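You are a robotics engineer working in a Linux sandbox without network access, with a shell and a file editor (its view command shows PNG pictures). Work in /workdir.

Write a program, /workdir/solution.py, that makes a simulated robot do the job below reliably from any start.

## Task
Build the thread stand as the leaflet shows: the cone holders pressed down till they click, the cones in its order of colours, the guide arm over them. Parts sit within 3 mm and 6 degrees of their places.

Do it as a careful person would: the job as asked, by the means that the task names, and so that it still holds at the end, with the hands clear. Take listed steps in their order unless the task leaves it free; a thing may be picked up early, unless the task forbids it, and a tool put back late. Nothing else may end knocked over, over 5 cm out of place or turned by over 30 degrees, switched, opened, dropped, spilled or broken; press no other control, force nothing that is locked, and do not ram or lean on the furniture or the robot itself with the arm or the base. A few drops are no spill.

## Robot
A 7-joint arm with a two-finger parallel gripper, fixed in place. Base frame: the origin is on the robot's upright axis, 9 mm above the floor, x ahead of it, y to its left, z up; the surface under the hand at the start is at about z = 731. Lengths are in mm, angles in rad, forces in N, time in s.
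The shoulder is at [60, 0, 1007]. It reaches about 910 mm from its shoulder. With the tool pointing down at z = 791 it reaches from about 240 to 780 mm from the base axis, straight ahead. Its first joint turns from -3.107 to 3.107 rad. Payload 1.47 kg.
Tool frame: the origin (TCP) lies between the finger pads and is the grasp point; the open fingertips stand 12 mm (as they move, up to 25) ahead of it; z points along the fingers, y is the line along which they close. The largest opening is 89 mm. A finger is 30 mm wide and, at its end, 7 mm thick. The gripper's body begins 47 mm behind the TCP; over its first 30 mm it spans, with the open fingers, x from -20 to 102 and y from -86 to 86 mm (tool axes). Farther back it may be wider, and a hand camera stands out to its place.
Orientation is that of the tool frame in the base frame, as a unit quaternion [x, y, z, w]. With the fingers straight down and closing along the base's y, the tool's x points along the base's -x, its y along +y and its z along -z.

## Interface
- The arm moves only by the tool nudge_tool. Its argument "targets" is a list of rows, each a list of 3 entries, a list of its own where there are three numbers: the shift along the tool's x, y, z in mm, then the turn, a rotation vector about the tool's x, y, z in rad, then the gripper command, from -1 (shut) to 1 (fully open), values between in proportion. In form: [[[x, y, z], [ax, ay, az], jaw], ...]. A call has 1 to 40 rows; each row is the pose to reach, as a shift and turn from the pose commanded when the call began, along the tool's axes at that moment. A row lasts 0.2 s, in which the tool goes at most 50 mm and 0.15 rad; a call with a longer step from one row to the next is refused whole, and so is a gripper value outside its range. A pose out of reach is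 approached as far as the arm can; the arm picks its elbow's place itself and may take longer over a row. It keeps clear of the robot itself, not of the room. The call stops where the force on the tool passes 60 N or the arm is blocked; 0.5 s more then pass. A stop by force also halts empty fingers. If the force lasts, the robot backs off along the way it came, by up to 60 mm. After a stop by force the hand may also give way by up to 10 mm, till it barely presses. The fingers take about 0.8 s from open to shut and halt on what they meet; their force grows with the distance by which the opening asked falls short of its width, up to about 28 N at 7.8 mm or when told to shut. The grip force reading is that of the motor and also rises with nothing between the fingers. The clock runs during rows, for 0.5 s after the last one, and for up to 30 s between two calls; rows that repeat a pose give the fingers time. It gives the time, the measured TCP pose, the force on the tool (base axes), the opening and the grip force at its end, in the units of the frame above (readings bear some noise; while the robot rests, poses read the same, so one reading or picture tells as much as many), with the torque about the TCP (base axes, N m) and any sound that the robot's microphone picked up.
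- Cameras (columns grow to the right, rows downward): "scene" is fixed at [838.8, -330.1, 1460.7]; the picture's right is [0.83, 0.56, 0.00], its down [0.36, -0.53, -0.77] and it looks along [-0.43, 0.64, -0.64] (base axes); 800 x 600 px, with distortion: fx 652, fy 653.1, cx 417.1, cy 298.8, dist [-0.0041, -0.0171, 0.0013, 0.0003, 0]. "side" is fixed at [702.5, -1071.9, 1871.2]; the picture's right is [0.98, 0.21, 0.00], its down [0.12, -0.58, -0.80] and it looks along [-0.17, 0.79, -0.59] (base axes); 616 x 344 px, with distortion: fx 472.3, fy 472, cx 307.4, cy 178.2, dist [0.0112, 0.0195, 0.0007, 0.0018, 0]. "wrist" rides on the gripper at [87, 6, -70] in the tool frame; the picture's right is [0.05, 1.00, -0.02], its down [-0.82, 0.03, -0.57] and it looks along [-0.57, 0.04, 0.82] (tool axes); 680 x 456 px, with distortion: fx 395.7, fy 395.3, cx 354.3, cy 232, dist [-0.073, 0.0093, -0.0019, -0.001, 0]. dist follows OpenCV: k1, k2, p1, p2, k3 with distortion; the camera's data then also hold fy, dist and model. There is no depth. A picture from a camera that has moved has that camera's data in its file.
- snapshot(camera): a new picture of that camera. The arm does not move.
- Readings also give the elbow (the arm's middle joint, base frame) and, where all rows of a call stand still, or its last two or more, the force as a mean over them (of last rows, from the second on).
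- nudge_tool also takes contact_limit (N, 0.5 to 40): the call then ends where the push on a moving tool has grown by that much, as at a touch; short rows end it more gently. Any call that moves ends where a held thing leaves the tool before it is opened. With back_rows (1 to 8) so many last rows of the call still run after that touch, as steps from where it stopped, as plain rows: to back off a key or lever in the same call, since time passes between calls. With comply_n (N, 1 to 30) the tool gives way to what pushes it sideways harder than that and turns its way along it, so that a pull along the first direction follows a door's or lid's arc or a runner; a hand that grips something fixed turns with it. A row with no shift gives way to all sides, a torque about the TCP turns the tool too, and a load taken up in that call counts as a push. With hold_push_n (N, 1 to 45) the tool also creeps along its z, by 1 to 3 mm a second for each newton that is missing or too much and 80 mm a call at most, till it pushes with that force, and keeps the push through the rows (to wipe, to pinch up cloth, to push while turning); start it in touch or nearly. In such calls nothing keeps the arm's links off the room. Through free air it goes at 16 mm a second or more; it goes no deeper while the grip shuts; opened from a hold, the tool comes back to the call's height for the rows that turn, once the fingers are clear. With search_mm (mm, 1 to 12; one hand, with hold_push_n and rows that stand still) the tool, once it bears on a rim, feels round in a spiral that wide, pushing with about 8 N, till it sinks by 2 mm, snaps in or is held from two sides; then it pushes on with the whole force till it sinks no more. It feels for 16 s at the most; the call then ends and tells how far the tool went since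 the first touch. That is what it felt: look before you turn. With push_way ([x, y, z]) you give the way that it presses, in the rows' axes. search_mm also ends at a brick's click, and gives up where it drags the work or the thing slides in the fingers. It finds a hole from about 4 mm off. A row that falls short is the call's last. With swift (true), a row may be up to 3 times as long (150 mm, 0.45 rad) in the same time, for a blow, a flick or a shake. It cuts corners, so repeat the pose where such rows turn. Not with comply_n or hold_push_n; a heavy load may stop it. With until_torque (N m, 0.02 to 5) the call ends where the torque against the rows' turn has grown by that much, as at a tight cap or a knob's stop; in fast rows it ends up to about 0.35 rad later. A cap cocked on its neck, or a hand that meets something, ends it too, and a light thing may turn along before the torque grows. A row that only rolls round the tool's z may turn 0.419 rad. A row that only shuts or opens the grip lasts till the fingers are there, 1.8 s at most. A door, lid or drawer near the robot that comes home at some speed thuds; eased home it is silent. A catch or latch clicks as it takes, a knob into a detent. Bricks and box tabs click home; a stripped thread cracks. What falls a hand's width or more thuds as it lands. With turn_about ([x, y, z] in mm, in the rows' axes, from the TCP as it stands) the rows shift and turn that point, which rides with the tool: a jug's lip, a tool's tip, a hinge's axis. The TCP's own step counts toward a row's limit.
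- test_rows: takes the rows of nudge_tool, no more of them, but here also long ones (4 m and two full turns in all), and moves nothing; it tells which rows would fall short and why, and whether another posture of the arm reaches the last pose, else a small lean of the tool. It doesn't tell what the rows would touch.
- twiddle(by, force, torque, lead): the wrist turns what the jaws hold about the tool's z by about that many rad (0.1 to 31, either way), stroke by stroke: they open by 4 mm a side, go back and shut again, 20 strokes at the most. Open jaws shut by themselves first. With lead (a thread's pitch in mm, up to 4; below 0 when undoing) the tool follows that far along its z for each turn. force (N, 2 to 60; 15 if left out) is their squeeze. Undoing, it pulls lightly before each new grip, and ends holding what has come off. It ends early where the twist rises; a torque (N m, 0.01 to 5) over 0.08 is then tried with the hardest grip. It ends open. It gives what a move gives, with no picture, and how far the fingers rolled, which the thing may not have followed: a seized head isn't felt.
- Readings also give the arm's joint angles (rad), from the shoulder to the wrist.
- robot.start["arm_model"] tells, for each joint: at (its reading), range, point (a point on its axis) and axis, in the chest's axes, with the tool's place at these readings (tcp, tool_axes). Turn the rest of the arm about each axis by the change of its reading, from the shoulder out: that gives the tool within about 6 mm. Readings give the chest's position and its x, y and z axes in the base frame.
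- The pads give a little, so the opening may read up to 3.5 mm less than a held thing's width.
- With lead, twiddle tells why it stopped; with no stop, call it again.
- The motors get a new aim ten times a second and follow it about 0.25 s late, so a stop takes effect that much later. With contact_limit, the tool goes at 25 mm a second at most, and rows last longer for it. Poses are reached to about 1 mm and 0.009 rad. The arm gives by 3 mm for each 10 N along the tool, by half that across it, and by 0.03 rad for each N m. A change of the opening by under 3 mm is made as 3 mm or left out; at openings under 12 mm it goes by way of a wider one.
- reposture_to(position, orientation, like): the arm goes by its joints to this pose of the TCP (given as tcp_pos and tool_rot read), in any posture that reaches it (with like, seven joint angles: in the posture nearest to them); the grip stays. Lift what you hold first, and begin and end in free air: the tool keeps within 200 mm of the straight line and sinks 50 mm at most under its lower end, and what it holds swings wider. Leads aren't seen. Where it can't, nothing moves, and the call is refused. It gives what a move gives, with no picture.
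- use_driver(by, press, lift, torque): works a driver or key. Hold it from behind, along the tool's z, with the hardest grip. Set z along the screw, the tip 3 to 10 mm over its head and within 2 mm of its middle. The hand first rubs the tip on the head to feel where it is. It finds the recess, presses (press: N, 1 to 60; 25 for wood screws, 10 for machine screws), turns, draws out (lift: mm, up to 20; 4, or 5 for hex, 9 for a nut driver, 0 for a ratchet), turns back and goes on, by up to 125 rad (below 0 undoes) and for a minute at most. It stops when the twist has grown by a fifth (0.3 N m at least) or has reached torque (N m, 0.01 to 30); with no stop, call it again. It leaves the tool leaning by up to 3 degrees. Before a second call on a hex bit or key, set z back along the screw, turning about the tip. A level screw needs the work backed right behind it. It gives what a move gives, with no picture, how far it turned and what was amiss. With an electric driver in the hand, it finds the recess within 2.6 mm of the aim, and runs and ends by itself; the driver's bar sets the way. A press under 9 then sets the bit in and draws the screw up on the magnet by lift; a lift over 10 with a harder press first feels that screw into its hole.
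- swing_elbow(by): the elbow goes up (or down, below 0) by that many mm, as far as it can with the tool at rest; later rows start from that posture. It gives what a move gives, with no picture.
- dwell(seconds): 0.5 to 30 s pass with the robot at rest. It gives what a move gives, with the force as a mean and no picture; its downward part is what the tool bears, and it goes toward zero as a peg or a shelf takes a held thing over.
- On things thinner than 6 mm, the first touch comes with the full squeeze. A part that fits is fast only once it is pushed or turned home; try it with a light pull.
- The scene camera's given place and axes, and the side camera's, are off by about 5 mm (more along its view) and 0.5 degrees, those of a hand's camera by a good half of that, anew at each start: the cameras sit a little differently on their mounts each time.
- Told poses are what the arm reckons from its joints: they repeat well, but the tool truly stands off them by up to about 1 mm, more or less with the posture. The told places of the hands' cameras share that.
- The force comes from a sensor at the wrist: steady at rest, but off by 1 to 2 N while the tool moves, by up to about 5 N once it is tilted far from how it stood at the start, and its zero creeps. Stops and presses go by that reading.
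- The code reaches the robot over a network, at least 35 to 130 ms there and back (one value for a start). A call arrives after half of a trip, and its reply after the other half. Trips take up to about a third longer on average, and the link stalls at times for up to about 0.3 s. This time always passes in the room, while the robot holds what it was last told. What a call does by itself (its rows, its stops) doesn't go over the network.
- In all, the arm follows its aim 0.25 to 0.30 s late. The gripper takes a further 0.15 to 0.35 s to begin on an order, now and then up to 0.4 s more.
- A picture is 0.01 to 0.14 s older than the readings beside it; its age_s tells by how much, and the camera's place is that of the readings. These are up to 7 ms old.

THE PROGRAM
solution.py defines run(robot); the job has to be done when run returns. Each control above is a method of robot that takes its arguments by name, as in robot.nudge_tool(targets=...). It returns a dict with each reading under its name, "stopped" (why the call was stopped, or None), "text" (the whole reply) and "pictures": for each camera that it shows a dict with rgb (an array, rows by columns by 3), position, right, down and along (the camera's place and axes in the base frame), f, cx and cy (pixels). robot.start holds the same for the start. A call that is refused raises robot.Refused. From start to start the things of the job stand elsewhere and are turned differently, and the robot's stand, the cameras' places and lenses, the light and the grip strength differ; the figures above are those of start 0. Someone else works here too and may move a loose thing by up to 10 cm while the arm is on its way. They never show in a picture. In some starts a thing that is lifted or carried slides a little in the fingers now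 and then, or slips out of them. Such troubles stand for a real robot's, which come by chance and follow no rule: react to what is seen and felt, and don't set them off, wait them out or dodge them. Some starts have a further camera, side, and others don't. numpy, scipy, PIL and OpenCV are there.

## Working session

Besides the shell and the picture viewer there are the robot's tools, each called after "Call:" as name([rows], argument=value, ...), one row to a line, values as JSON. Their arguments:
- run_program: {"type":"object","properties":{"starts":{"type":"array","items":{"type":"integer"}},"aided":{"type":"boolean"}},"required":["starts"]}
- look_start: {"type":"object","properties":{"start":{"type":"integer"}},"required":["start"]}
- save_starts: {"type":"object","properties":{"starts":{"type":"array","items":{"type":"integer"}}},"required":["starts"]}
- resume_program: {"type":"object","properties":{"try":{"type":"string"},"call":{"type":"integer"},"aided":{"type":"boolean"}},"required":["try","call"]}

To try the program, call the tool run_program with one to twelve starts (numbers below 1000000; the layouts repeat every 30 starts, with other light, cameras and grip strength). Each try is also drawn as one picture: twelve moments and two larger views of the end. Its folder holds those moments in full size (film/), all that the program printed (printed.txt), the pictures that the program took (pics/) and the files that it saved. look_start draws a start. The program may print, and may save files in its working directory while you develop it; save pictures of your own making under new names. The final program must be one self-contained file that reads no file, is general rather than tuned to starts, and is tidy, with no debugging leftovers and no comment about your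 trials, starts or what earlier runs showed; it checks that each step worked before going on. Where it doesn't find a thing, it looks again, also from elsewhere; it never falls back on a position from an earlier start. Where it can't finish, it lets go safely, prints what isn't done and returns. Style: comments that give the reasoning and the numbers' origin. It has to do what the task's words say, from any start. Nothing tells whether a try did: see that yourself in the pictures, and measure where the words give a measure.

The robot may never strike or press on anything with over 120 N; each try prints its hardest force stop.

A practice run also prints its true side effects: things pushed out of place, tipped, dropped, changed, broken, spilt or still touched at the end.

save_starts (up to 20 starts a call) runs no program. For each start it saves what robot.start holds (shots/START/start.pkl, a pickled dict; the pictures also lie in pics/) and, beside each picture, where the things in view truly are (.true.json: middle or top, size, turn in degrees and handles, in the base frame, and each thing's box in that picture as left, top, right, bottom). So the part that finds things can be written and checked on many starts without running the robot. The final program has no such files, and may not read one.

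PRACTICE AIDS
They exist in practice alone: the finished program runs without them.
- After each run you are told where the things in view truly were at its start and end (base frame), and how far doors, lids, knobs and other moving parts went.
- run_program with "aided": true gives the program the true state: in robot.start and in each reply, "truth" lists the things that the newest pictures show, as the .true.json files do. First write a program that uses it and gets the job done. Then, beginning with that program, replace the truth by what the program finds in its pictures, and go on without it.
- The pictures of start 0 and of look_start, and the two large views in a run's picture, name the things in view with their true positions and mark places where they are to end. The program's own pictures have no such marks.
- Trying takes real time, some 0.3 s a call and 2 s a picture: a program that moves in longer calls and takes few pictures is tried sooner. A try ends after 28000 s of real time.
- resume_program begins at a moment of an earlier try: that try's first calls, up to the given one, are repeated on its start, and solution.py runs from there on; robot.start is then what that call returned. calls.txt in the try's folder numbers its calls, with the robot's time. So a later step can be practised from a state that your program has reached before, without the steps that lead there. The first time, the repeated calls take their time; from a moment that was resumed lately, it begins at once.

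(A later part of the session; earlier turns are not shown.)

```bash
cd /workdir && cat src/50_bench.py
```

```text
# ---------------------------------------------------------------- what stands where on the bench

def yaws_of(kind):
    return np.arange(0, SYMMETRY.get(kind, 0.01), np.pi / 24)


def find_top(views, middle):
    """The outline of the bench top, as far as the pictures show it."""
    x, y = np.meshgrid(span(900, 5), span(900, 5))
    points = middle + np.dstack([x, y, 0 * x])
    votes, looks = np.zeros((2,) + x.shape)
    for view in views:
        pixels = view.project(points)
        free = 1 - cv2.dilate(fingers(view.tool, view.opening).silhouette(view), np.ones((9, 9)))
        looks += sample(free, pixels)
        votes += sample(free * view.paint["bench"], pixels)
    # Opening removes the patches of floor that have a like tint.
    mask = cv2.morphologyEx((votes > 0.85 * looks).astype(np.uint8), cv2.MORPH_OPEN, np.ones((5, 5)))
    _, labels, stats, _ = cv2.connectedComponentsWithStats(mask)
    # The things on it may cut the top in pieces.
    areas = stats[1:, cv2.CC_STAT_AREA]
    top = np.isin(labels, 1 + np.flatnonzero(areas > 0.2 * areas.max()))
    return cv2.convexHull(points[top][:, :2].astype(np.float32))


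def within(outline, point):
    """How far the point lies inside the outline."""
    return cv2.pointPolygonTest(outline, (float(point[0]), float(point[1])), True)


def find_base(views, rough_z, wanted):
    """The base, which also gives the bench's height and the set's size; None if not seen."""
    found = [(score, body, view) for view in views for scale in (0.95, 1.02, 1.09, 1.16)
             for score, body in spot(view, Body("base", Pose([0, 0, rough_z]), scale),
                                     yaws_of("base"), wanted)]
    if not found:
        return None
    # The best picture is one that shows all of it, near its middle.
    _, base, view = max(found, key=lambda f: f[0] - norm(f[2].project(f[1].middle())
                                                         - f[2].centre) / 1500)
    # The silhouette fits both ways round; the edges of pins and socket tell which is right.
    trials = [refine(trial, [view], [8, 8, 0, 0, 0, 0.1, 0.05], reaches=(6, 4, 3, 2))
              for half in (0, np.pi)
              for trial in scan(base, [view], [about_z(half + a) for a in span(0.09, 0.03)],
                                lattice(span(8, 2), span(8, 2), [0]), pivot=base.middle(),
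                                blur=2.5, keep=2)]
    base = max(trials, key=lambda b: support(b, [view]))
    # One picture can't tell near and small from far and large; the others can.
    eye = view.camera.p
    trials = [Body("base", Pose(eye + k * (base.pose.p - eye), base.pose.R), k * base.scale)
              for k in 1 + span(0.07, 0.005)]
    base = max(trials, key=lambda b: support(b, views))
    base = refine(base, views, [8, 8, 8, 0, 0, 0.05, 0.03])
    return base if support(base, views) > 0.3 else None


def track(body, view, others=(), shift=4.0, spin=0.0):
    """The body fitted afresh, as it stands on the bench within this shift and turn."""
    grid, others = span(shift, min(1.5, shift / 3)), in_the_way(body, [view], others)
    turns = [about_z(a) for a in span(spin, 0.02)]
    trials = scan(body, [view], turns, lattice(grid, grid, [0]), others, body.middle(), keep=3)
    slack = [2, 2, 0, 0, 0, 0.02 * (body.kind in SYMMETRY or spin > 0), 0]
    trials = [refine(b, [view], slack, others) for b in (body, *trials)]
    # A shadow's edge may fit as well as the part's; of like fits the nearer is the likelier.
    return max(trials, key=lambda b: support(b, [view], others)
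               - 0.08 * norm(b.middle() - body.middle()) / shift)


def colour_share(body, view, others=()):
    """How much of the body's visible silhouette has its paint; None if little of it shows."""
    if view.inside(view.project(body.corners())).mean() < 0.4:
        return None
    whole = body.silhouette(view) > 0
    shown = whole & (fingers(view.tool, view.opening).silhouette(view) == 0)
    for other in others:
        if other.hides(body.corners(), view.camera.p, -1.0).any():
            shown &= other.silhouette(view) == 0
    if shown.sum() <= 0.4 * whole.sum():
        return None
    return view.paint[PAINT[body.kind]][shown].mean()


def calibrate(base, views, mount):
    """Fit the base and the camera's mount together to pictures from several sides."""
    for depths, shift in ((span(24, 8), 16), (span(4, 4), 6)):
        # Each picture is first fitted alone, which tells its edges apart in spite of the mount.
        guides = []
        for view in views:
            sight = unit(base.middle() - view.camera.p)
            trials = [track(base.moved(base.pose.shifted(depth * sight)), view, (), shift, 0.02)
                      for depth in depths]
            guides.append(best_of([refine(b, [view], [6, 6, 6, 0.01, 0.01, 0.02, 0])
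                                   for b in trials], [view]))
        # The task gives the mount's error as about 3 mm and 0.3 degrees.
        slack = [10, 10, 10, 0, 0, 0.05, 0.03] + [3] * 3 + [0.005] * 3
        base = refine(base, views, slack, reaches=(2, 3, 2, 2), mount=mount, guides=guides)
    return base


def gather(views, model, wanted, others=()):
    """The places where several pictures agree on such a part: [(score, body)], the best first."""
    groups = []
    for score, body in sorted((hit for view in views
                               for hit in spot(view, model, yaws_of(model.kind), wanted, others)),
                              key=lambda hit: -hit[0]):
        group = next((g for g in groups if norm(g[1].middle() - body.middle()) < 20), None)
        if group is None:
            groups.append([[score], body])
        else:
            group[0].append(score)
    return sorted(((scores[0] + 0.1 * sum(s - 0.6 for s in scores[1:3] if s > 0.6), body)
                   for scores, body in groups), key=lambda hit: -hit[0])


def find_leaflet(views, near, yaw, coarse=True):
    """The leaflet, sought round this place and yaw as a page brighter than all beside it."""
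    # Closing takes the print off the page.
    lights = [cv2.morphologyEx(np.log(cv2.GaussianBlur(v.rgb[..., 0].astype(np.float32), (0, 0), 1.5)
                                      + 6), cv2.MORPH_CLOSE, np.ones((15, 15))) for v in views]
    half = PAGE_WIDTH / 2
    border = Shape().frame(-half, half, 0, PAGE_HEIGHT, 0, 9).edges
    inward = np.cross(UP, border[:, 3:])
    for reach, step, spin in [(260, 20, 0.8)] * coarse + [(30, 5, 0.15)]:
        places = near + lattice(span(reach, step), span(reach, step), [0])
        yaws = yaw + span(spin, step / 200)
        score, seen = np.zeros((2, len(yaws), len(places)))
        for i, (view, light) in itertools.product(range(len(yaws)), zip(views, lights)):
            R = about_z(yaws[i]) @ turn([PAGE_SLOPE, 0, 0])
            on, off = (view.project((border[:, :3] + side * step * inward) @ R.T + places[:, None])
                       for side in (0.8, -0.8))
            valid = view.inside(on) & view.inside(off)
            score[i] += (valid * np.tanh((sample(light, on) - sample(light, off)) / 0.2)).sum(1)
            seen[i] += valid.sum(1)
        score /= seen + 20
        i, j = np.unravel_index(score.argmax(), score.shape)
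        yaw, near = yaws[i], places[j]
    if score.max() < 0.3:
        return None
    return Body("leaflet", Pose(near, about_z(yaw) @ turn([PAGE_SLOPE, 0, 0])))


def read_leaflet(view, leaflet):
    """The cones' colours in step 5, from left to right with the socket behind; None if unclear."""
    # Step 5 is the first panel of the page's second row; these are its cones' middles, in mm.
    cones = np.array([[-178.0, 149, 0], [-155, 146, 0], [-132, 142, 0]])

    def colours(places, half):
        patch = lattice(span(half, half / 3), span(1.5 * half, half / 3), [0])
        pixels = view.project(leaflet.world(places[..., None, :] + patch))
        return np.median(sample(view.rgb, pixels), axis=-2)

    # Each of the inks is darker than the paper in one channel, which shows where they truly are.
    inks = colours(cones + lattice(span(9, 1.5), span(9, 1.5), [0])[:, None], 4)
    inks = inks[inks.min(axis=2).max(axis=1).argmin()] / np.maximum(colours(cones[1], 40), 1)
    navy = inks[:, 0].argmin()
    rust, gold = sorted({0, 1, 2} - {navy}, key=lambda i: inks[i, 1] / max(inks[i, 0], 0.01))
    warmth = inks[:, 0] - inks[:, 2]
    LOG("INKS", inks.ravel())
    if warmth[navy] > 0.06 or min(warmth[[rust, gold]]) < 0.12 or inks[gold, 1] < inks[rust, 1] + 0.07:
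        return None
    return [{gold: "gold", rust: "rust", navy: "navy"}[i] for i in range(3)]


def find_standing_mast(views, model, reach, others):
    """The mast upright within this reach of the model: on its rest's plate or on the bench."""
    shifts = lattice(span(reach, 2), span(reach, 2), [0])
    for rest in (o for o in others if o.kind == "rest"):
        on_plate = np.abs(rest.own(model.pose.p + shifts)).max(axis=1) < REST_HALF
        shifts[on_plate, 2] = REST_FLOOR * rest.scale
    views = [v for v in views if v.inside(v.project(model.middle()))]
    if not views:
        return None
    # It mirrors the bench, so only its edges show it.
    trials = scan(model, views, [about_z(a) for a in span(0.65, 0.26)], shifts, keep=6)
    mast = best_of([refine(b, views, [2, 2, 0, 0, 0, 0.2, 0], others) for b in trials], views, others)
    LOG("STANDING", mast.pose.p, mast.pose.p - model.pose.p, np.degrees(mast.pose.yaw), support(mast, views, others))
    return mast


def swung_to_foot(mast, view):
    """The held mast, swung till its foot ends where the socket's dark hole begins to show."""
    across, steps = view.tool.R[:, 1], span(8, 0.25)
    points = mast.pose.p + lattice(MAST_HALF * mast.scale + steps, span(4, 1)) @ [np.cross(UP, across),
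                                                                           across]
    light = sample(view.tone, view.project(points)).reshape(len(steps), -1).mean(axis=1)
    fall = light[:-6] - light[6:]
    LOG("FOOT", steps[3:-3][fall.argmax()], fall.max())
    if fall.max() < 0.6:
        return mast
    arm = mast.pose.p - grip_point(mast)
    R = turn(steps[3:-3][fall.argmax()] / norm(arm) * across)
    return mast.moved(Pose(grip_point(mast) + R @ arm, R @ mast.pose.R))


def track_top(view, mast, others):
    """The mast in its socket, which lets it lean by a degree."""
    turns = [turn([a, b, 0]) for a, b in lattice(span(0.03, 0.005), span(0.03, 0.005))]
    others = in_the_way(mast, [view], others)
    trials = scan(mast, [view], turns, np.zeros((1, 3)), others, keep=8)
    return best_of([refine(b, [view], [0.5, 0.5, 0.5, 0.02, 0.02, 0.05, 0], others) for b in trials],
                   [view], others)


def ways_of_lying(model):
    """How a part that fell may come to rest: upright, on its side, or upside down."""
    # The taper tips a lying cone or holder by 6 degrees. Upside down, the guide arm rests on its
    # cap and on its bar, which makes 22 degrees.
    tilts = {"cushion": [0, np.pi / 2], "dish": [0, np.pi / 2, np.pi], "rest": [0],
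             "guide": [0, np.pi - 0.39]}.get(model.kind, [0, np.pi / 2 + 0.1, np.pi])
    ways = [laid(model.moved(Pose(R=turn([tilt, 0, 0]))), model.pose.p[2]) for tilt in tilts]
    if model.kind == "dish":
        ways[-1].shape = SHAPES["upturned dish"]
    return ways


def laid(body, z):
    """The body moved up or down till its lowest point is at this height."""
    return body.moved(body.pose.shifted((z - body.corners()[:, 2].min()) * UP))


def fit_level(body, views, others):
    """The body fitted to the edges as it lies, by shifting and turning it on the bench."""
    spin = 0.15 * (body.kind in SYMMETRY or np.sin(body.pose.tilt) > 0.1)
    trials = scan(body, views, [about_z(a) for a in span(spin, 0.05)],
                  lattice(span(10, 2), span(10, 2), [0]), others, body.middle(), keep=3)
    return best_of([refine(b, views, [4, 4, 0, 0, 0, spin, 0], others) for b in trials],
                   views, others)


def fit_propped(body, views, others):
    """The body fitted where it rests on other things: tilted, and nearer to the first camera."""
    sight = unit(views[0].camera.p - body.middle())
    shifts = lattice(span(9, 3), span(9, 3), np.arange(0, 45, 4)) @ [[1, 0, 0], [0, 1, 0], sight]
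    axes = body.pose.R if body.kind not in SYMMETRY else np.eye(3)
    turns = [turn(axes @ [a, b, 0]) for a, b in lattice(span(0.72, 0.18), span(0.72, 0.18))]
    trials = scan(body, views, turns, shifts, (), body.middle(), blur=2.0, keep=6)
    return best_of([refine(b, views, [4, 4, 4, 0.15, 0.15, 0.15, 0], others) for b in trials],
                   views, others)


def at_rest(body, floor, others):
    """Whether the body could lie like this: in nothing, and on the bench or against something."""
    skin = body.world(np.vstack(body.shape.skin))
    heights = skin[:, 2] - floor
    gap = min(min(o.distance(skin).min(), body.distance(o.world(np.vstack(o.shape.skin))).min())
              for o in others)
    middle = body.middle()
    twin = any(o.kind == body.kind and norm(o.middle() - middle) < 7 for o in others)
    borne = heights.min() < 2 and norm(np.ptp(skin[heights < 2], axis=0)) > 8
    return heights.min() > -2.5 and gap > -4 and not twin and (gap < 5 or borne)


def find_anew(views, model, wanted, others):
    """A part that was moved or fell, however it lies; None if the pictures don't show it."""
    floor, hits = model.pose.p[2], []
    # It may lie on top of anything, so only what could pass for it is left out of the search.
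    alike = [o for o in others if PAINT.get(o.kind, "white") == PAINT[model.kind]]
    for lying, view in itertools.product(ways_of_lying(model), views):
        yaws = yaws_of("guide" if np.sin(lying.pose.tilt) > 0.1 else model.kind)
        hits += [(score, body, view) for score, body in spot(view, lying, yaws, wanted, alike)[:3]]
    hits.sort(key=lambda hit: -hit[0])
    best, merit = None, 0.4
    # Lying level is the likelier, so a propped fit has to be clearly the better one.
    for fit, count, handicap in ((fit_level, 10, 0.0), (fit_propped, 5, 0.06)):
        for _, body, view in hits[:count] if merit < 0.72 else ():
            showing = [view] + [v for v in views
                                if v is not view and v.inside(v.project(body.middle()))]
            near = in_the_way(body, showing, others)
            body = fit(body, showing, near)
            LOG("   anew", fit.__name__, _, body.middle(), body.pose.tilt, support(body, showing, near), at_rest(body, floor, others))
            if support(body, showing, near) - handicap > merit and at_rest(body, floor, others):
                best, merit = body, support(body, showing, near) - handicap
    return best


def long_edges(view, wanted, floor, others):
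    """The picture's longest straight edges on the bench, as the lines of sight to their ends."""
    grey = np.clip(15 * view.tone.mean(axis=2), 0, 255).astype(np.uint8)
    known = np.zeros_like(grey)
    for body in (fingers(view.tool, view.opening), *others):
        mask = body.silhouette(view)
        inner = cv2.erode(mask, np.ones((9, 9))) * (body.kind == "base")
        known |= cv2.dilate(mask, np.ones((7, 7))) - inner
    lines = cv2.HoughLinesP(cv2.Canny(grey, 12, 30) * (1 - known), 1, np.pi / 360, 35,
                            minLineLength=45, maxLineGap=4)
    ends = sorted(np.reshape([] if lines is None else lines, (-1, 2, 2)),
                  key=lambda pair: -norm(pair[1] - pair[0]))
    return [rays for rays in map(view.rays, ends)
            if wanted(view.hit(rays, floor).mean(axis=0))][:14]


def find_fallen_mast(views, model, wanted, others):
    """The mast as it lies or leans, sought along long straight edges; None if there is none."""
    floor, half, length = model.pose.p[2], MAST_HALF * model.scale, HEIGHT["mast"] * model.scale
    trials = []
    for view in views:
        for rays in long_edges(view, wanted, floor, others):
            # The edge's ends may be at any heights, as long as one end of the mast is down.
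            heights = 2 * half + np.arange(0, 170, 3.0)
            a, b = (view.hit(rays[[i]], floor + lattice(heights, heights)[:, [i]]) for i in (0, 1))
            way, spare = unit(b - a), length - norm(b - a)
            lowest = np.minimum(a[:, 2], b[:, 2]) - spare * np.abs(way[:, 2]) - floor
            points = a[:, None] + np.linspace(0, 1, 16)[:, None] * (b - a)[:, None]
            score = 100.0 * ((lowest < 35) & (spare > -10))
            for other in views:
                pixels = other.project(points)
                score += edge_likeness(other, pixels, unit(pixels[:, -1:] - pixels[:, :1]), 1.5)
            for i in {0, score.argmax()}:
                side = unit(np.cross(UP, way[i]))
                R = np.column_stack([side, np.cross(way[i], side), way[i]])
                mast = Body("mast", Pose((a[i] + b[i] - length * way[i]) / 2, R), model.scale,
                            SHAPES["fallen mast"])
                shifts = lattice(span(2 * half, half / 3), [-half], span(abs(spare[i]) / 2 + 9, 3))
                trials += scan(mast, views, [np.eye(3)], shifts @ R.T, keep=1)
    trials.sort(key=lambda mast: -support(mast, views))
    trials = [refine(mast, views, [4, 4, 3, 0.02, 0.02, 0.03, 0], others) for mast in trials[:10]]
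    trials = [mast for mast in trials if at_rest(mast, floor, others)]
    [LOG("   fallen", m.middle(), m.pose.tilt, support(m, views, others)) for m in trials[:4]]
    return best_of(trials, views, others) if trials else None
```

```bash
cd /workdir && cat src/60_scene.py src/70_plan.py
```

```text
class Scene:
    """What is known of the bench: the stand, the loose parts, and the part in the hand."""

    def __init__(self, top, base):
        self.top, self.base, self.leaflet = top, base, None
        self.loose = []
        self.built = []      # posed in the stand's frame
        self.held = None     # posed in the tool's frame

    @property
    def floor(self):
        return self.base.pose.p[2]

    def model(self, kind):
        return Body(kind, Pose([0, 0, self.floor]), self.base.scale)

    def bodies(self, *but):
        built = [b.moved(self.base.pose @ b.pose) for b in self.built if b not in but]
        return [b for b in (self.base, self.leaflet, *self.loose, *built) if b and b not in but]

    def obstacles(self, *but):
        return np.vstack([b.world(np.vstack(b.shape.skin)) for b in self.bodies(*but)])

    def on_bench(self, point):
        return within(self.top, point) > -25

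    def of_kind(self, kind):
        return [b for b in self.loose if b.kind == kind]

    def lacking(self, kind):
        return COUNT[kind] - sum(b.kind == kind for b in (*self.loose, *self.built, self.held) if b)

    def replace(self, old, new):
        self.loose[self.loose.index(old)] = new
        return new

    def stands(self, part):
        """Whether the part stands upright, on the bench or, the mast, in its rest."""
        return part.pose.tilt < 0.06 and part.pose.p[2] < self.floor + 2 + 10 * (part.kind == "mast")

    def add_mast(self, views, least=0.45, dropped_at=None):
        """Find the mast: standing by its rest, or, given where it was last, anywhere."""
        model, others = self.model("mast"), self.bodies()
        places = [(rest.pose, reach) for rest in self.of_kind("rest") for reach in (44, 130)]
        finds = []
        if dropped_at is not None:
            places.append((Pose(dropped_at).at_height(self.floor), 90))
            finds.append(find_fallen_mast(views, model, self.on_bench, others))
        finds += [find_standing_mast(views, model.moved(at), reach, others) for at, reach in places]
        mast = best_of([*filter(None, finds), model], views, others)
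        if support(mast, views, others) > least:
            top = mast.world(HEIGHT["mast"] * UP)
            # It fell on its foot and toppled away from there.
            if not self.stands(mast) and norm(top - dropped_at) < norm(mast.pose.p - dropped_at):
                mast = mast.moved(Pose(top, mast.pose.R @ turn([np.pi, 0, 0])))
            self.loose.append(mast)

    def take_stock(self, views, calibrated):
        """Find the upright parts by their colour and, once the camera is calibrated, confirm them
        by their edges. Of two kinds with one paint the larger comes first."""
        self.loose = []
        for kind in ("gold", "rust", "guide", "rest", "navy", "cushion", "dish", "holder"):
            for score, part in gather(views, self.model(kind), self.on_bench, self.bodies())[:8]:
                if not self.lacking(kind):
                    break
                if calibrated:
                    showing = [v for v in views if v.inside(v.project(part.middle()))]
                    others = in_the_way(part, showing, self.bodies())
                    part = fit_level(part, showing, others)
                    LOG("MEASURE", kind, part.middle(), score, support(part, showing, others))
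                    score = (score + 2 * support(part, showing, others)) / 3
                if score > 0.47:
                    self.loose.append(part)
            if kind == "rest":
                self.add_mast(views, 0.45 if calibrated else 0.3)

    def forget_gone(self, views):
        """Forget the parts whose place these pictures show to be empty, and give them."""
        gone = []
        for part in self.loose:
            shares = [colour_share(part, view, self.bodies(part))
                      for view in views if part.kind in PAINT]
            if any(s is not None and s < 0.6 for s in shares): LOG("   share", part.kind, shares)
            if max((s for s in shares if s is not None), default=1) < 0.2:
                gone.append(part)
        if any(b.kind == "rest" for b in gone):
            gone += filter(self.stands, self.of_kind("mast"))
        self.loose = [b for b in self.loose if b not in gone]
        return gone

    def sight(self, part, view, shift):
        """Measure the part afresh near its known place; forget it if it is no longer there."""
        others = in_the_way(part, [view], self.bodies(part))
        if self.stands(part):
            seen = track(part, view, others, shift, 0.12 * (part.kind in SYMMETRY))
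        else:
            seen = refine(track(part, view, others, shift, 0.12), [view],
                          [2, 2, 1, 0.03, 0.03, 0.05, 0], others)
        share = colour_share(seen, view, others) if part.kind in PAINT else None
        LOG("SIGHT", part.kind, seen.pose.p, seen.pose.p - part.pose.p, "yaw", np.degrees(seen.pose.yaw), "tilt", seen.pose.tilt, "sup", support(seen, [view], others), "col", share); REC(view, seen)
        # From close by, a millimetre's error in height already changes its apparent size.
        sized = refine(seen, [view], [1, 1, 0, 0, 0, 0, 0.02], others)
        if support(sized, [view], others) < 0.35 or share is not None and share < 0.2:
            self.loose.remove(part)
            raise Trouble(f"the picture no longer shows the {NAME[part.kind]} where it was")
        return self.replace(part, seen)

    def sight_held(self, view):
        """Measure how the part sits in the fingers, where it may have slid and swung."""
        body, across = self.held.moved(view.tool @ self.held.pose), view.tool.R[:, 1]
        axes, swings = np.column_stack([np.cross(across, UP), across, UP]), span(0.36, 0.06)
        if body.kind == "cushion":
            body.shape = squashed(SHAPES["cushion"], view.opening / grip_width(body))
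        if body.shape is SHAPES["fallen mast"]:
            return body         # it points at the camera, so nothing can be measured
        hangs = body.kind == "mast"
        if hangs:
            swings = [0]        # its sides show no swing; its foot does
        turns, trials = [turn(a * across) for a in swings], []
        for sideways, loose in (([0], 0.3), (span(12, 1.5), 3)):
            shifts = lattice(sideways, [0], span(15, 1.5)) @ axes.T
            slack = [loose, 1, 3, 0.003 + swings[-1] / 20, swings[-1] / 4, 0.02 * (body.kind in SYMMETRY), 0]
            trials += [refine(b, [view], slack, axes=axes, reaches=(8, 5, 3, 2)) for b in
                       [body] + scan(body, [view], turns, shifts, (), grip_point(body), 2.0, 3)]

        def merit(trial):
            """Few edges show between the fingers, and a wrong pose may fit them. So a fit has to
            be the better, the more it differs from a plain slide downwards."""
            sideways, _, up = (grip_point(trial) - grip_point(body)) @ axes
            swing = norm(turn_of(trial.pose.R @ body.pose.R.T))
            odd = 0.05 * abs(sideways) + max(0.05 * up, -(0.03 if hangs else 0.01) * up) + 1.5 * swing
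            shown = min(1, len(trial.edges_in(view)) / (0.85 * len(body.edges_in(view)) + 1))
            return shown * support(trial, [view]) - min(odd, 0.25)

        seen = max(trials, key=merit)
        if hangs:
            seen = swung_to_foot(seen, view)
        pose = view.tool.inverse() @ seen.pose; LOG("HELD", pose.p, (grip_point(seen) - grip_point(body)) @ axes * -1, np.degrees(turn_of(pose.R @ self.held.pose.R.T)), support(seen, [view]), support(trials[0], [view])); REC(view, seen)
        share = colour_share(seen, view) if body.kind == "cushion" else None
        if support(seen, [view]) < 0.4 and not hangs or share is not None and share < 0.4:
            raise Trouble("the picture doesn't show it sitting in the fingers as it was taken")
        self.held = seen.moved(view.tool.inverse() @ seen.pose)
        return seen

    def stand(self):
        """The base with what is on its pins, as one body."""
        shape = SHAPES["base"]
        for part in self.built[:12]:
            shape = shape.joined(part.shape, part.pose.p / part.scale)
        return Body("base", self.base.pose, self.base.scale, shape)

    def sight_stand(self, view, *in_front):
        """Measure the stand afresh, and the mast's lean in it. False if it isn't where it was."""
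        others = [*in_front, *self.bodies(self.base, *self.built[:12])]
        stand = track(self.stand(), view, others, 4.5, 0.02)
        LOG("BASE", stand.pose.p - self.base.pose.p, np.degrees(stand.pose.yaw - self.base.pose.yaw), support(stand, [view], others)); REC(view, stand)
        if support(stand, [view], others) < 0.35:
            return False
        self.base = self.base.moved(stand.pose)
        for mast in self.built[12:13]:
            seen = refine(mast.moved(stand.pose @ mast.pose), [view], [0, 0, 0, 0.004, 0.004, 0, 0],
                          [*in_front, *self.bodies(mast)], reaches=(8, 5, 3, 2))
            LOG("MAST top", stand.own(seen.world([0, 0, 241])), support(seen, [view], in_front)); REC(view, seen)
            mast.pose = stand.pose.inverse() @ seen.pose
        return True

    def find_stand(self, views):
        """Find the stand again, should someone have moved it."""
        views = [v for v in views if v.inside(v.project(self.base.corners())).mean() > 0.5]
        if views and support(self.stand(), views) < 0.35:
            trials = scan(self.base, views, [about_z(a) for a in span(0.6, 0.05)],
                          lattice(span(110, 5), span(110, 5), [0]), blur=4.0, keep=2)
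            trials = [fit_level(self.stand().moved(b.pose), views, ()) for b in trials]
            self.base = self.base.moved(best_of(trials + [self.stand()], views).pose)
            LOG("STAND MOVED", self.base.pose.p)

    def seat(self, kind, slot):
        """The pose that the part is to end in; slot counts the pins from -1 to 1."""
        if kind == "guide":
            mast = next(b for b in self.built if b.kind == "mast")
            place = mast.world([0, 0, HEIGHT["mast"] - CAP_DEPTH])
        else:
            place = self.base.scale * np.array([slot * PIN_PITCH, SOCKET_Y * (kind == "mast"),
                                                SEAT[kind]])
        return self.base.pose @ Pose(place)

    def stroke(self, kind):
        """How far the part slides from where it first meets its pin or hole to its seat."""
        mouth = SOCKET_TOP if kind == "mast" else PIN_TOP
        return self.base.scale * (CAP_DEPTH if kind == "guide" else mouth - SEAT[kind])

    def height_over_seat(self, kind, slot, view):
        """How far above its seat the picture shows the part; None if it isn't on its way there."""
        part = Body(kind, self.seat(kind, slot), self.base.scale)
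        # What it encloses or rests on does not hide it, but a dish's rim hides a cushion's foot.
        others = in_the_way(part, [view], self.bodies())
        heights = np.arange(-4, self.stroke(kind), 1.0)
        shifts, slack = np.outer(heights, UP), [0.4, 0.4, 3, 0.015, 0.015, 0, 0]
        if kind in SYMMETRY:
            # The play in socket and cap lets the mast lean by a degree and the arm droop by three.
            shifts, slack = lattice(span(6, 1.5), span(6, 1.5), heights), [2, 2, 3, .04, .04, .04, 0]
        trials = scan(part, [view], [np.eye(3)], shifts, others)
        seen = best_of([refine(b, [view], slack, others) for b in trials + [part]], [view], others)
        share = colour_share(seen, view) if kind in PAINT else None
        LOG("PLACED", kind, seen.pose.p - part.pose.p, np.degrees(seen.pose.tilt), support(seen, [view], others), share); REC(view, seen)
        # With their greater freedom, mast and arm find more edges by chance.
        least = 0.58 if kind in SYMMETRY else 0.35
        if support(seen, [view], others) < least or share is not None and share < 0.3:
            return None
        return seen.pose.p[2] - part.pose.p[2]

    def add_built(self, kind, slot, view):
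        part = Body(kind, self.seat(kind, slot), self.base.scale)
        if kind == "mast":
            part = track_top(view, part, self.bodies())
            LOG("MAST first", self.base.own(part.world([0, 0, 241])), support(part, [view])); REC(view, part)
        self.built.append(part.moved(self.base.pose.inverse() @ part.pose))


# ---------------------------------------------------------------- planning

# For each part: the height at which it is held, its width there, and how far below that point
# the fingers reach. Tall parts are held above their centre of mass, so that they hang straight.
GRIP = {"dish": (5.2, 57.4, 4.0), "cushion": (4.8, 49.8, 3.3), "holder": (25.0, 34.6, 9.0),
        "guide": (19.0, 23.0, 11.0), "mast": (220.0, 12.8, 16.0),
        **dict.fromkeys(CONES, (72.0, 44.7, 12.0))}
# Leaning outwards gives the reach for far parts; past -0.55 the camera would touch the bench.
LEANS = (0.0, 0.15, -0.15, 0.3, -0.3, 0.45, -0.45, -0.55, 0.6, 0.75, 0.9, 1.0, 1.1)
OVER_ALL = 135.0    # 20 mm above the tallest cones, wherever someone may have put them


def grip_point(part):
    # A fallen mast is taken nearer its middle, or its weight would swing it in the fingers.
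    return part.world([0, 0, 155 if part.shape is SHAPES["fallen mast"] else GRIP[part.kind][0]])


def grip_width(part):
    return GRIP[part.kind][1] * part.scale


def spins_of(kind):
    """The turns about its own axis that leave a part as it was."""
    return [about_z(a) for a in np.arange(0, 6.28, SYMMETRY.get(kind, np.pi / 12))]


class Planner:
    """Chooses grasps, ways of setting down and routes that the arm can reach and has room for."""

    def __init__(self, arm, scene):
        self.arm, self.scene = arm, scene

    def lowest(self, tool):
        """The height of the lowest point of the hand and of what it holds."""
        bodies, held = [self.arm.hand(tool, 30)], self.scene.held
        if held:
            bodies.append(held.moved(tool @ held.pose))
        return min(b.corners()[:, 2].min() for b in bodies)

    def raised(self, tool, height):
        """The pose lifted till its lowest point is this high over the bench, within reach."""
        tool = tool.shifted(max(0, self.scene.floor + height - self.lowest(tool)) * UP)
        while self.arm.posture(tool)[0] < 5 and self.arm.radius(tool.p) > 300:
            tool = tool.shifted(-5 * level(self.arm.azimuth(tool.p)))
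        return tool

    def route(self, goal, least_height, step):
        """Up, round and down, at the lowest height at which the way is clear by 30 mm."""
        arm, scene, points = self.arm, self.scene, self.scene.obstacles()

        def room(tool):
            return arm.room(tool, arm.opening if scene.held else WIDE_OPEN, points, scene.floor,
                            scene.held)

        routes, enough = [], min(30, max(room(goal) - 2, 15))
        # A load is carried round the mast rather than high over it.
        middle = (arm.radius(arm.aim.p) + arm.radius(goal.p)) / 2
        detours = [d for d in (60, 120, 180) if scene.held and middle - d > 330
                   and norm((goal.p - arm.aim.p)[:2]) > d]
        for height, inward in itertools.product(np.arange(least_height, 380, 25), [0] + detours):
            a, b = self.raised(arm.aim, height), self.raised(goal, height)
            across = [a] + [self.raised(tool, height) for tool in arm.arc(a, b, 0.9 * step, inward)]
            routes.append((min(map(room, across)), across + [goal]))
            if routes[-1][0] > enough:
                break
        LOG("ROUTE", height, inward, max(r[0] for r in routes))
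        return max(routes, key=lambda route: route[0])[1]

    def headings(self, part):
        """The sides from which level fingers close on the part squarely."""
        if part.kind in SYMMETRY:
            normals = [side * axis for axis in part.pose.R.T[:2] for side in (1, -1)]
            most_level = min(abs(n[2]) for n in normals)
            return [bearing(n) + np.pi / 2 for n in normals if abs(n[2]) < most_level + 0.2]
        if np.sin(part.pose.tilt) > 0.1:
            return bearing(part.pose.R[:, 2]) + np.array([0, np.pi])
        return self.arm.azimuth(part.pose.p) + np.arange(24) * np.pi / 12

    def grasp_pose(self, part, heading, lean):
        """The tool's pose with the grip point well inside the pads' lowest corner."""
        point, R, side = grip_point(part), hand_axes(heading, lean), 1 if lean >= 0 else -1
        depth = min(GRIP[part.kind][2] * part.scale, point[2] - self.scene.floor - 1.2)
        inset = min(15.0, 0.3 * max(depth, 1) / max(np.tan(abs(lean)), 1e-3))
        corner = point - depth * UP - side * inset * level(heading)
        return Pose(corner - R @ [-15.0 * side, 0, tip_ahead(grip_width(part))], R)

    @staticmethod
    def in_hand(part, tool):
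        """The part in the tool's frame, once the fingers have centred and squared it."""
        R, across = tool.R.T @ part.pose.R, np.array([0.0, -1.0, 0.0])
        if part.kind == "guide":
            normal = max((side * axis for axis in R.T[:2] for side in (1, -1)), key=across.dot)
            R = shortest_turn(normal, across) @ R
        else:
            axis = unit(R[:, 2] * [1, 0, 1])
            R = np.column_stack([np.cross(across, axis), across, axis])
        point = tool.inverse()(grip_point(part)) * [1, 0, 1]
        return part.moved(Pose(point - grip_point(part.moved(Pose(R=R))), R))

    def grasp(self, part, goals):
        """(cost, tool) of the best grasp from which the part can be put at one of the goals."""
        arm, points = self.arm, self.scene.obstacles(part)
        with_it = self.scene.obstacles() if part.shape is SHAPES["fallen mast"] else points
        opening, options = min(grip_width(part) + 18, WIDE_OPEN), []
        for lean, heading in itertools.product(LEANS, self.headings(part)):
            tool = self.grasp_pose(part, heading, lean)
            roll = arm.coordinates(tool)[5]
            options.append((6 * abs(lean) + 0.5 * abs(roll) + 3 * arm.awkward(tool), tool))
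        best = None
        for cost, tool in sorted(options, key=lambda option: option[0]):
            if best and cost > best[0]:
                break
            if arm.reaches(tool) and arm.reaches(tool.shifted(50 * UP)):
                # What the part lies on is below the fingertips, and no obstacle.
                above = with_it[with_it[:, 2] > self.lowest(tool) - 0.5]
                room = arm.room(tool, opening, above, self.scene.floor)
                cost += 0.3 * max(0, 15 - room)
                if room < 2 or best and cost > best[0]:
                    continue
                setting = self.setting(self.in_hand(part, tool), goals, points)
                cost += 3 * arm.awkward(setting[0]) if setting else np.inf
                if cost < (best[0] if best else np.inf):
                    best = cost, tool
        return best

    def setting(self, held, goals, points):
        """(tool, drop) for the first goal that the held part can be put at. Flat parts may be let
        go some way up their pin, which is longer than the fingers."""
        arm, opening = self.arm, grip_width(held) + 12
        pairs = [(goal @ held.pose.inverse(), goal) for goal in goals]
        pairs = [pair for pair in pairs if pair[0].R[2, 2] < 0.05]
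        for tool, goal in sorted(pairs, key=lambda pair: arm.awkward(pair[0])):
            if arm.reaches(tool) and arm.reaches(tool.shifted(100 * UP)):
                on_edge = HEIGHT[held.kind] < 35 and goal.tilt > 1
                on_pin = HEIGHT[held.kind] < 20 and goal.p[2] > self.scene.floor + 12
                for drop in range(0, 19 if on_edge else 40 if on_pin else 1, 3):
                    if arm.room(tool.shifted(drop * UP), opening, points, self.scene.floor) > 4:
                        return tool, drop
        return None

    def seat_goals(self, kind, slot):
        """The part's seat in all its turns; first those with the camera behind the stand."""
        seat = self.scene.seat(kind, slot)
        return [seat @ Pose(R=R) for R in sorted(spins_of(kind), key=lambda R: -R[0, 0])]

    def free_spots(self, part, count=3):
        """Roomy places on the bench, in easy reach and near the part."""
        arm, scene = self.arm, self.scene
        spots = np.array([arm.place(r, arm.azimuth(scene.base.pose.p) + a, scene.floor)
                          for r, a in lattice(np.arange(380, 660, 30), span(1.3, 0.05))])
        free = cKDTree(scene.obstacles(part)[:, :2]).query(spots[:, :2])[0]
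        free = np.minimum(free, [within(scene.top, spot) - 20 for spot in spots])
        need = norm((part.corners() - part.middle())[:, :2]).max() + 15
        merit = np.minimum(free, need + 70) - 0.1 * norm(spots - part.middle()) - 1e3 * (free < need)
        chosen = []
        for _ in range(count):
            chosen.append(spots[merit.argmax()])
            merit[norm(spots - chosen[-1]) < 100] -= 500
        return chosen

    def bench_goals(self, part, turns):
        """The part at the free spots, in each of these turns from the robot's point of view."""
        goals = []
        for spot, R in itertools.product(self.free_spots(part), turns):
            body = part.moved(Pose(R=about_z(self.arm.azimuth(spot)) @ R))
            goals.append(laid(body.moved(body.pose.shifted(spot - body.middle())), spot[2]).pose)
        return goals

    def stopovers(self, part):
        """Lists of goals on the bench for a part that can't go straight to its seat, the most
        useful first."""
        spins = sorted(spins_of("dish"), key=lambda R: -R[0, 0])
        if part.kind == "guide":
            spins = [R @ about_z(-np.pi / 2) for R in spins]
        if part.shape is not SHAPES["fallen mast"]:
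            yield self.bench_goals(part, spins)
        if part.kind in ("dish", "guide"):
            # Let go on its edge 18 degrees past upright, it falls right side up.
            yield self.bench_goals(part, [R @ turn(1.25 * level(a)) for R in spins for a in
                                          ((0,) if part.kind == "guide" else (1.571, -1.571))])
        elif part.kind != "cushion":
            # Lying with its top to the robot, it can be taken with a strong lean.
            yield self.bench_goals(part, [about_z(a) @ turn([0, -np.pi / 2, 0]) @ about_z(b)
                                          for a in (0, 0.5, -0.5, 1, -1, 1.5, -1.5)
                                          for b in (0, np.pi)])
```

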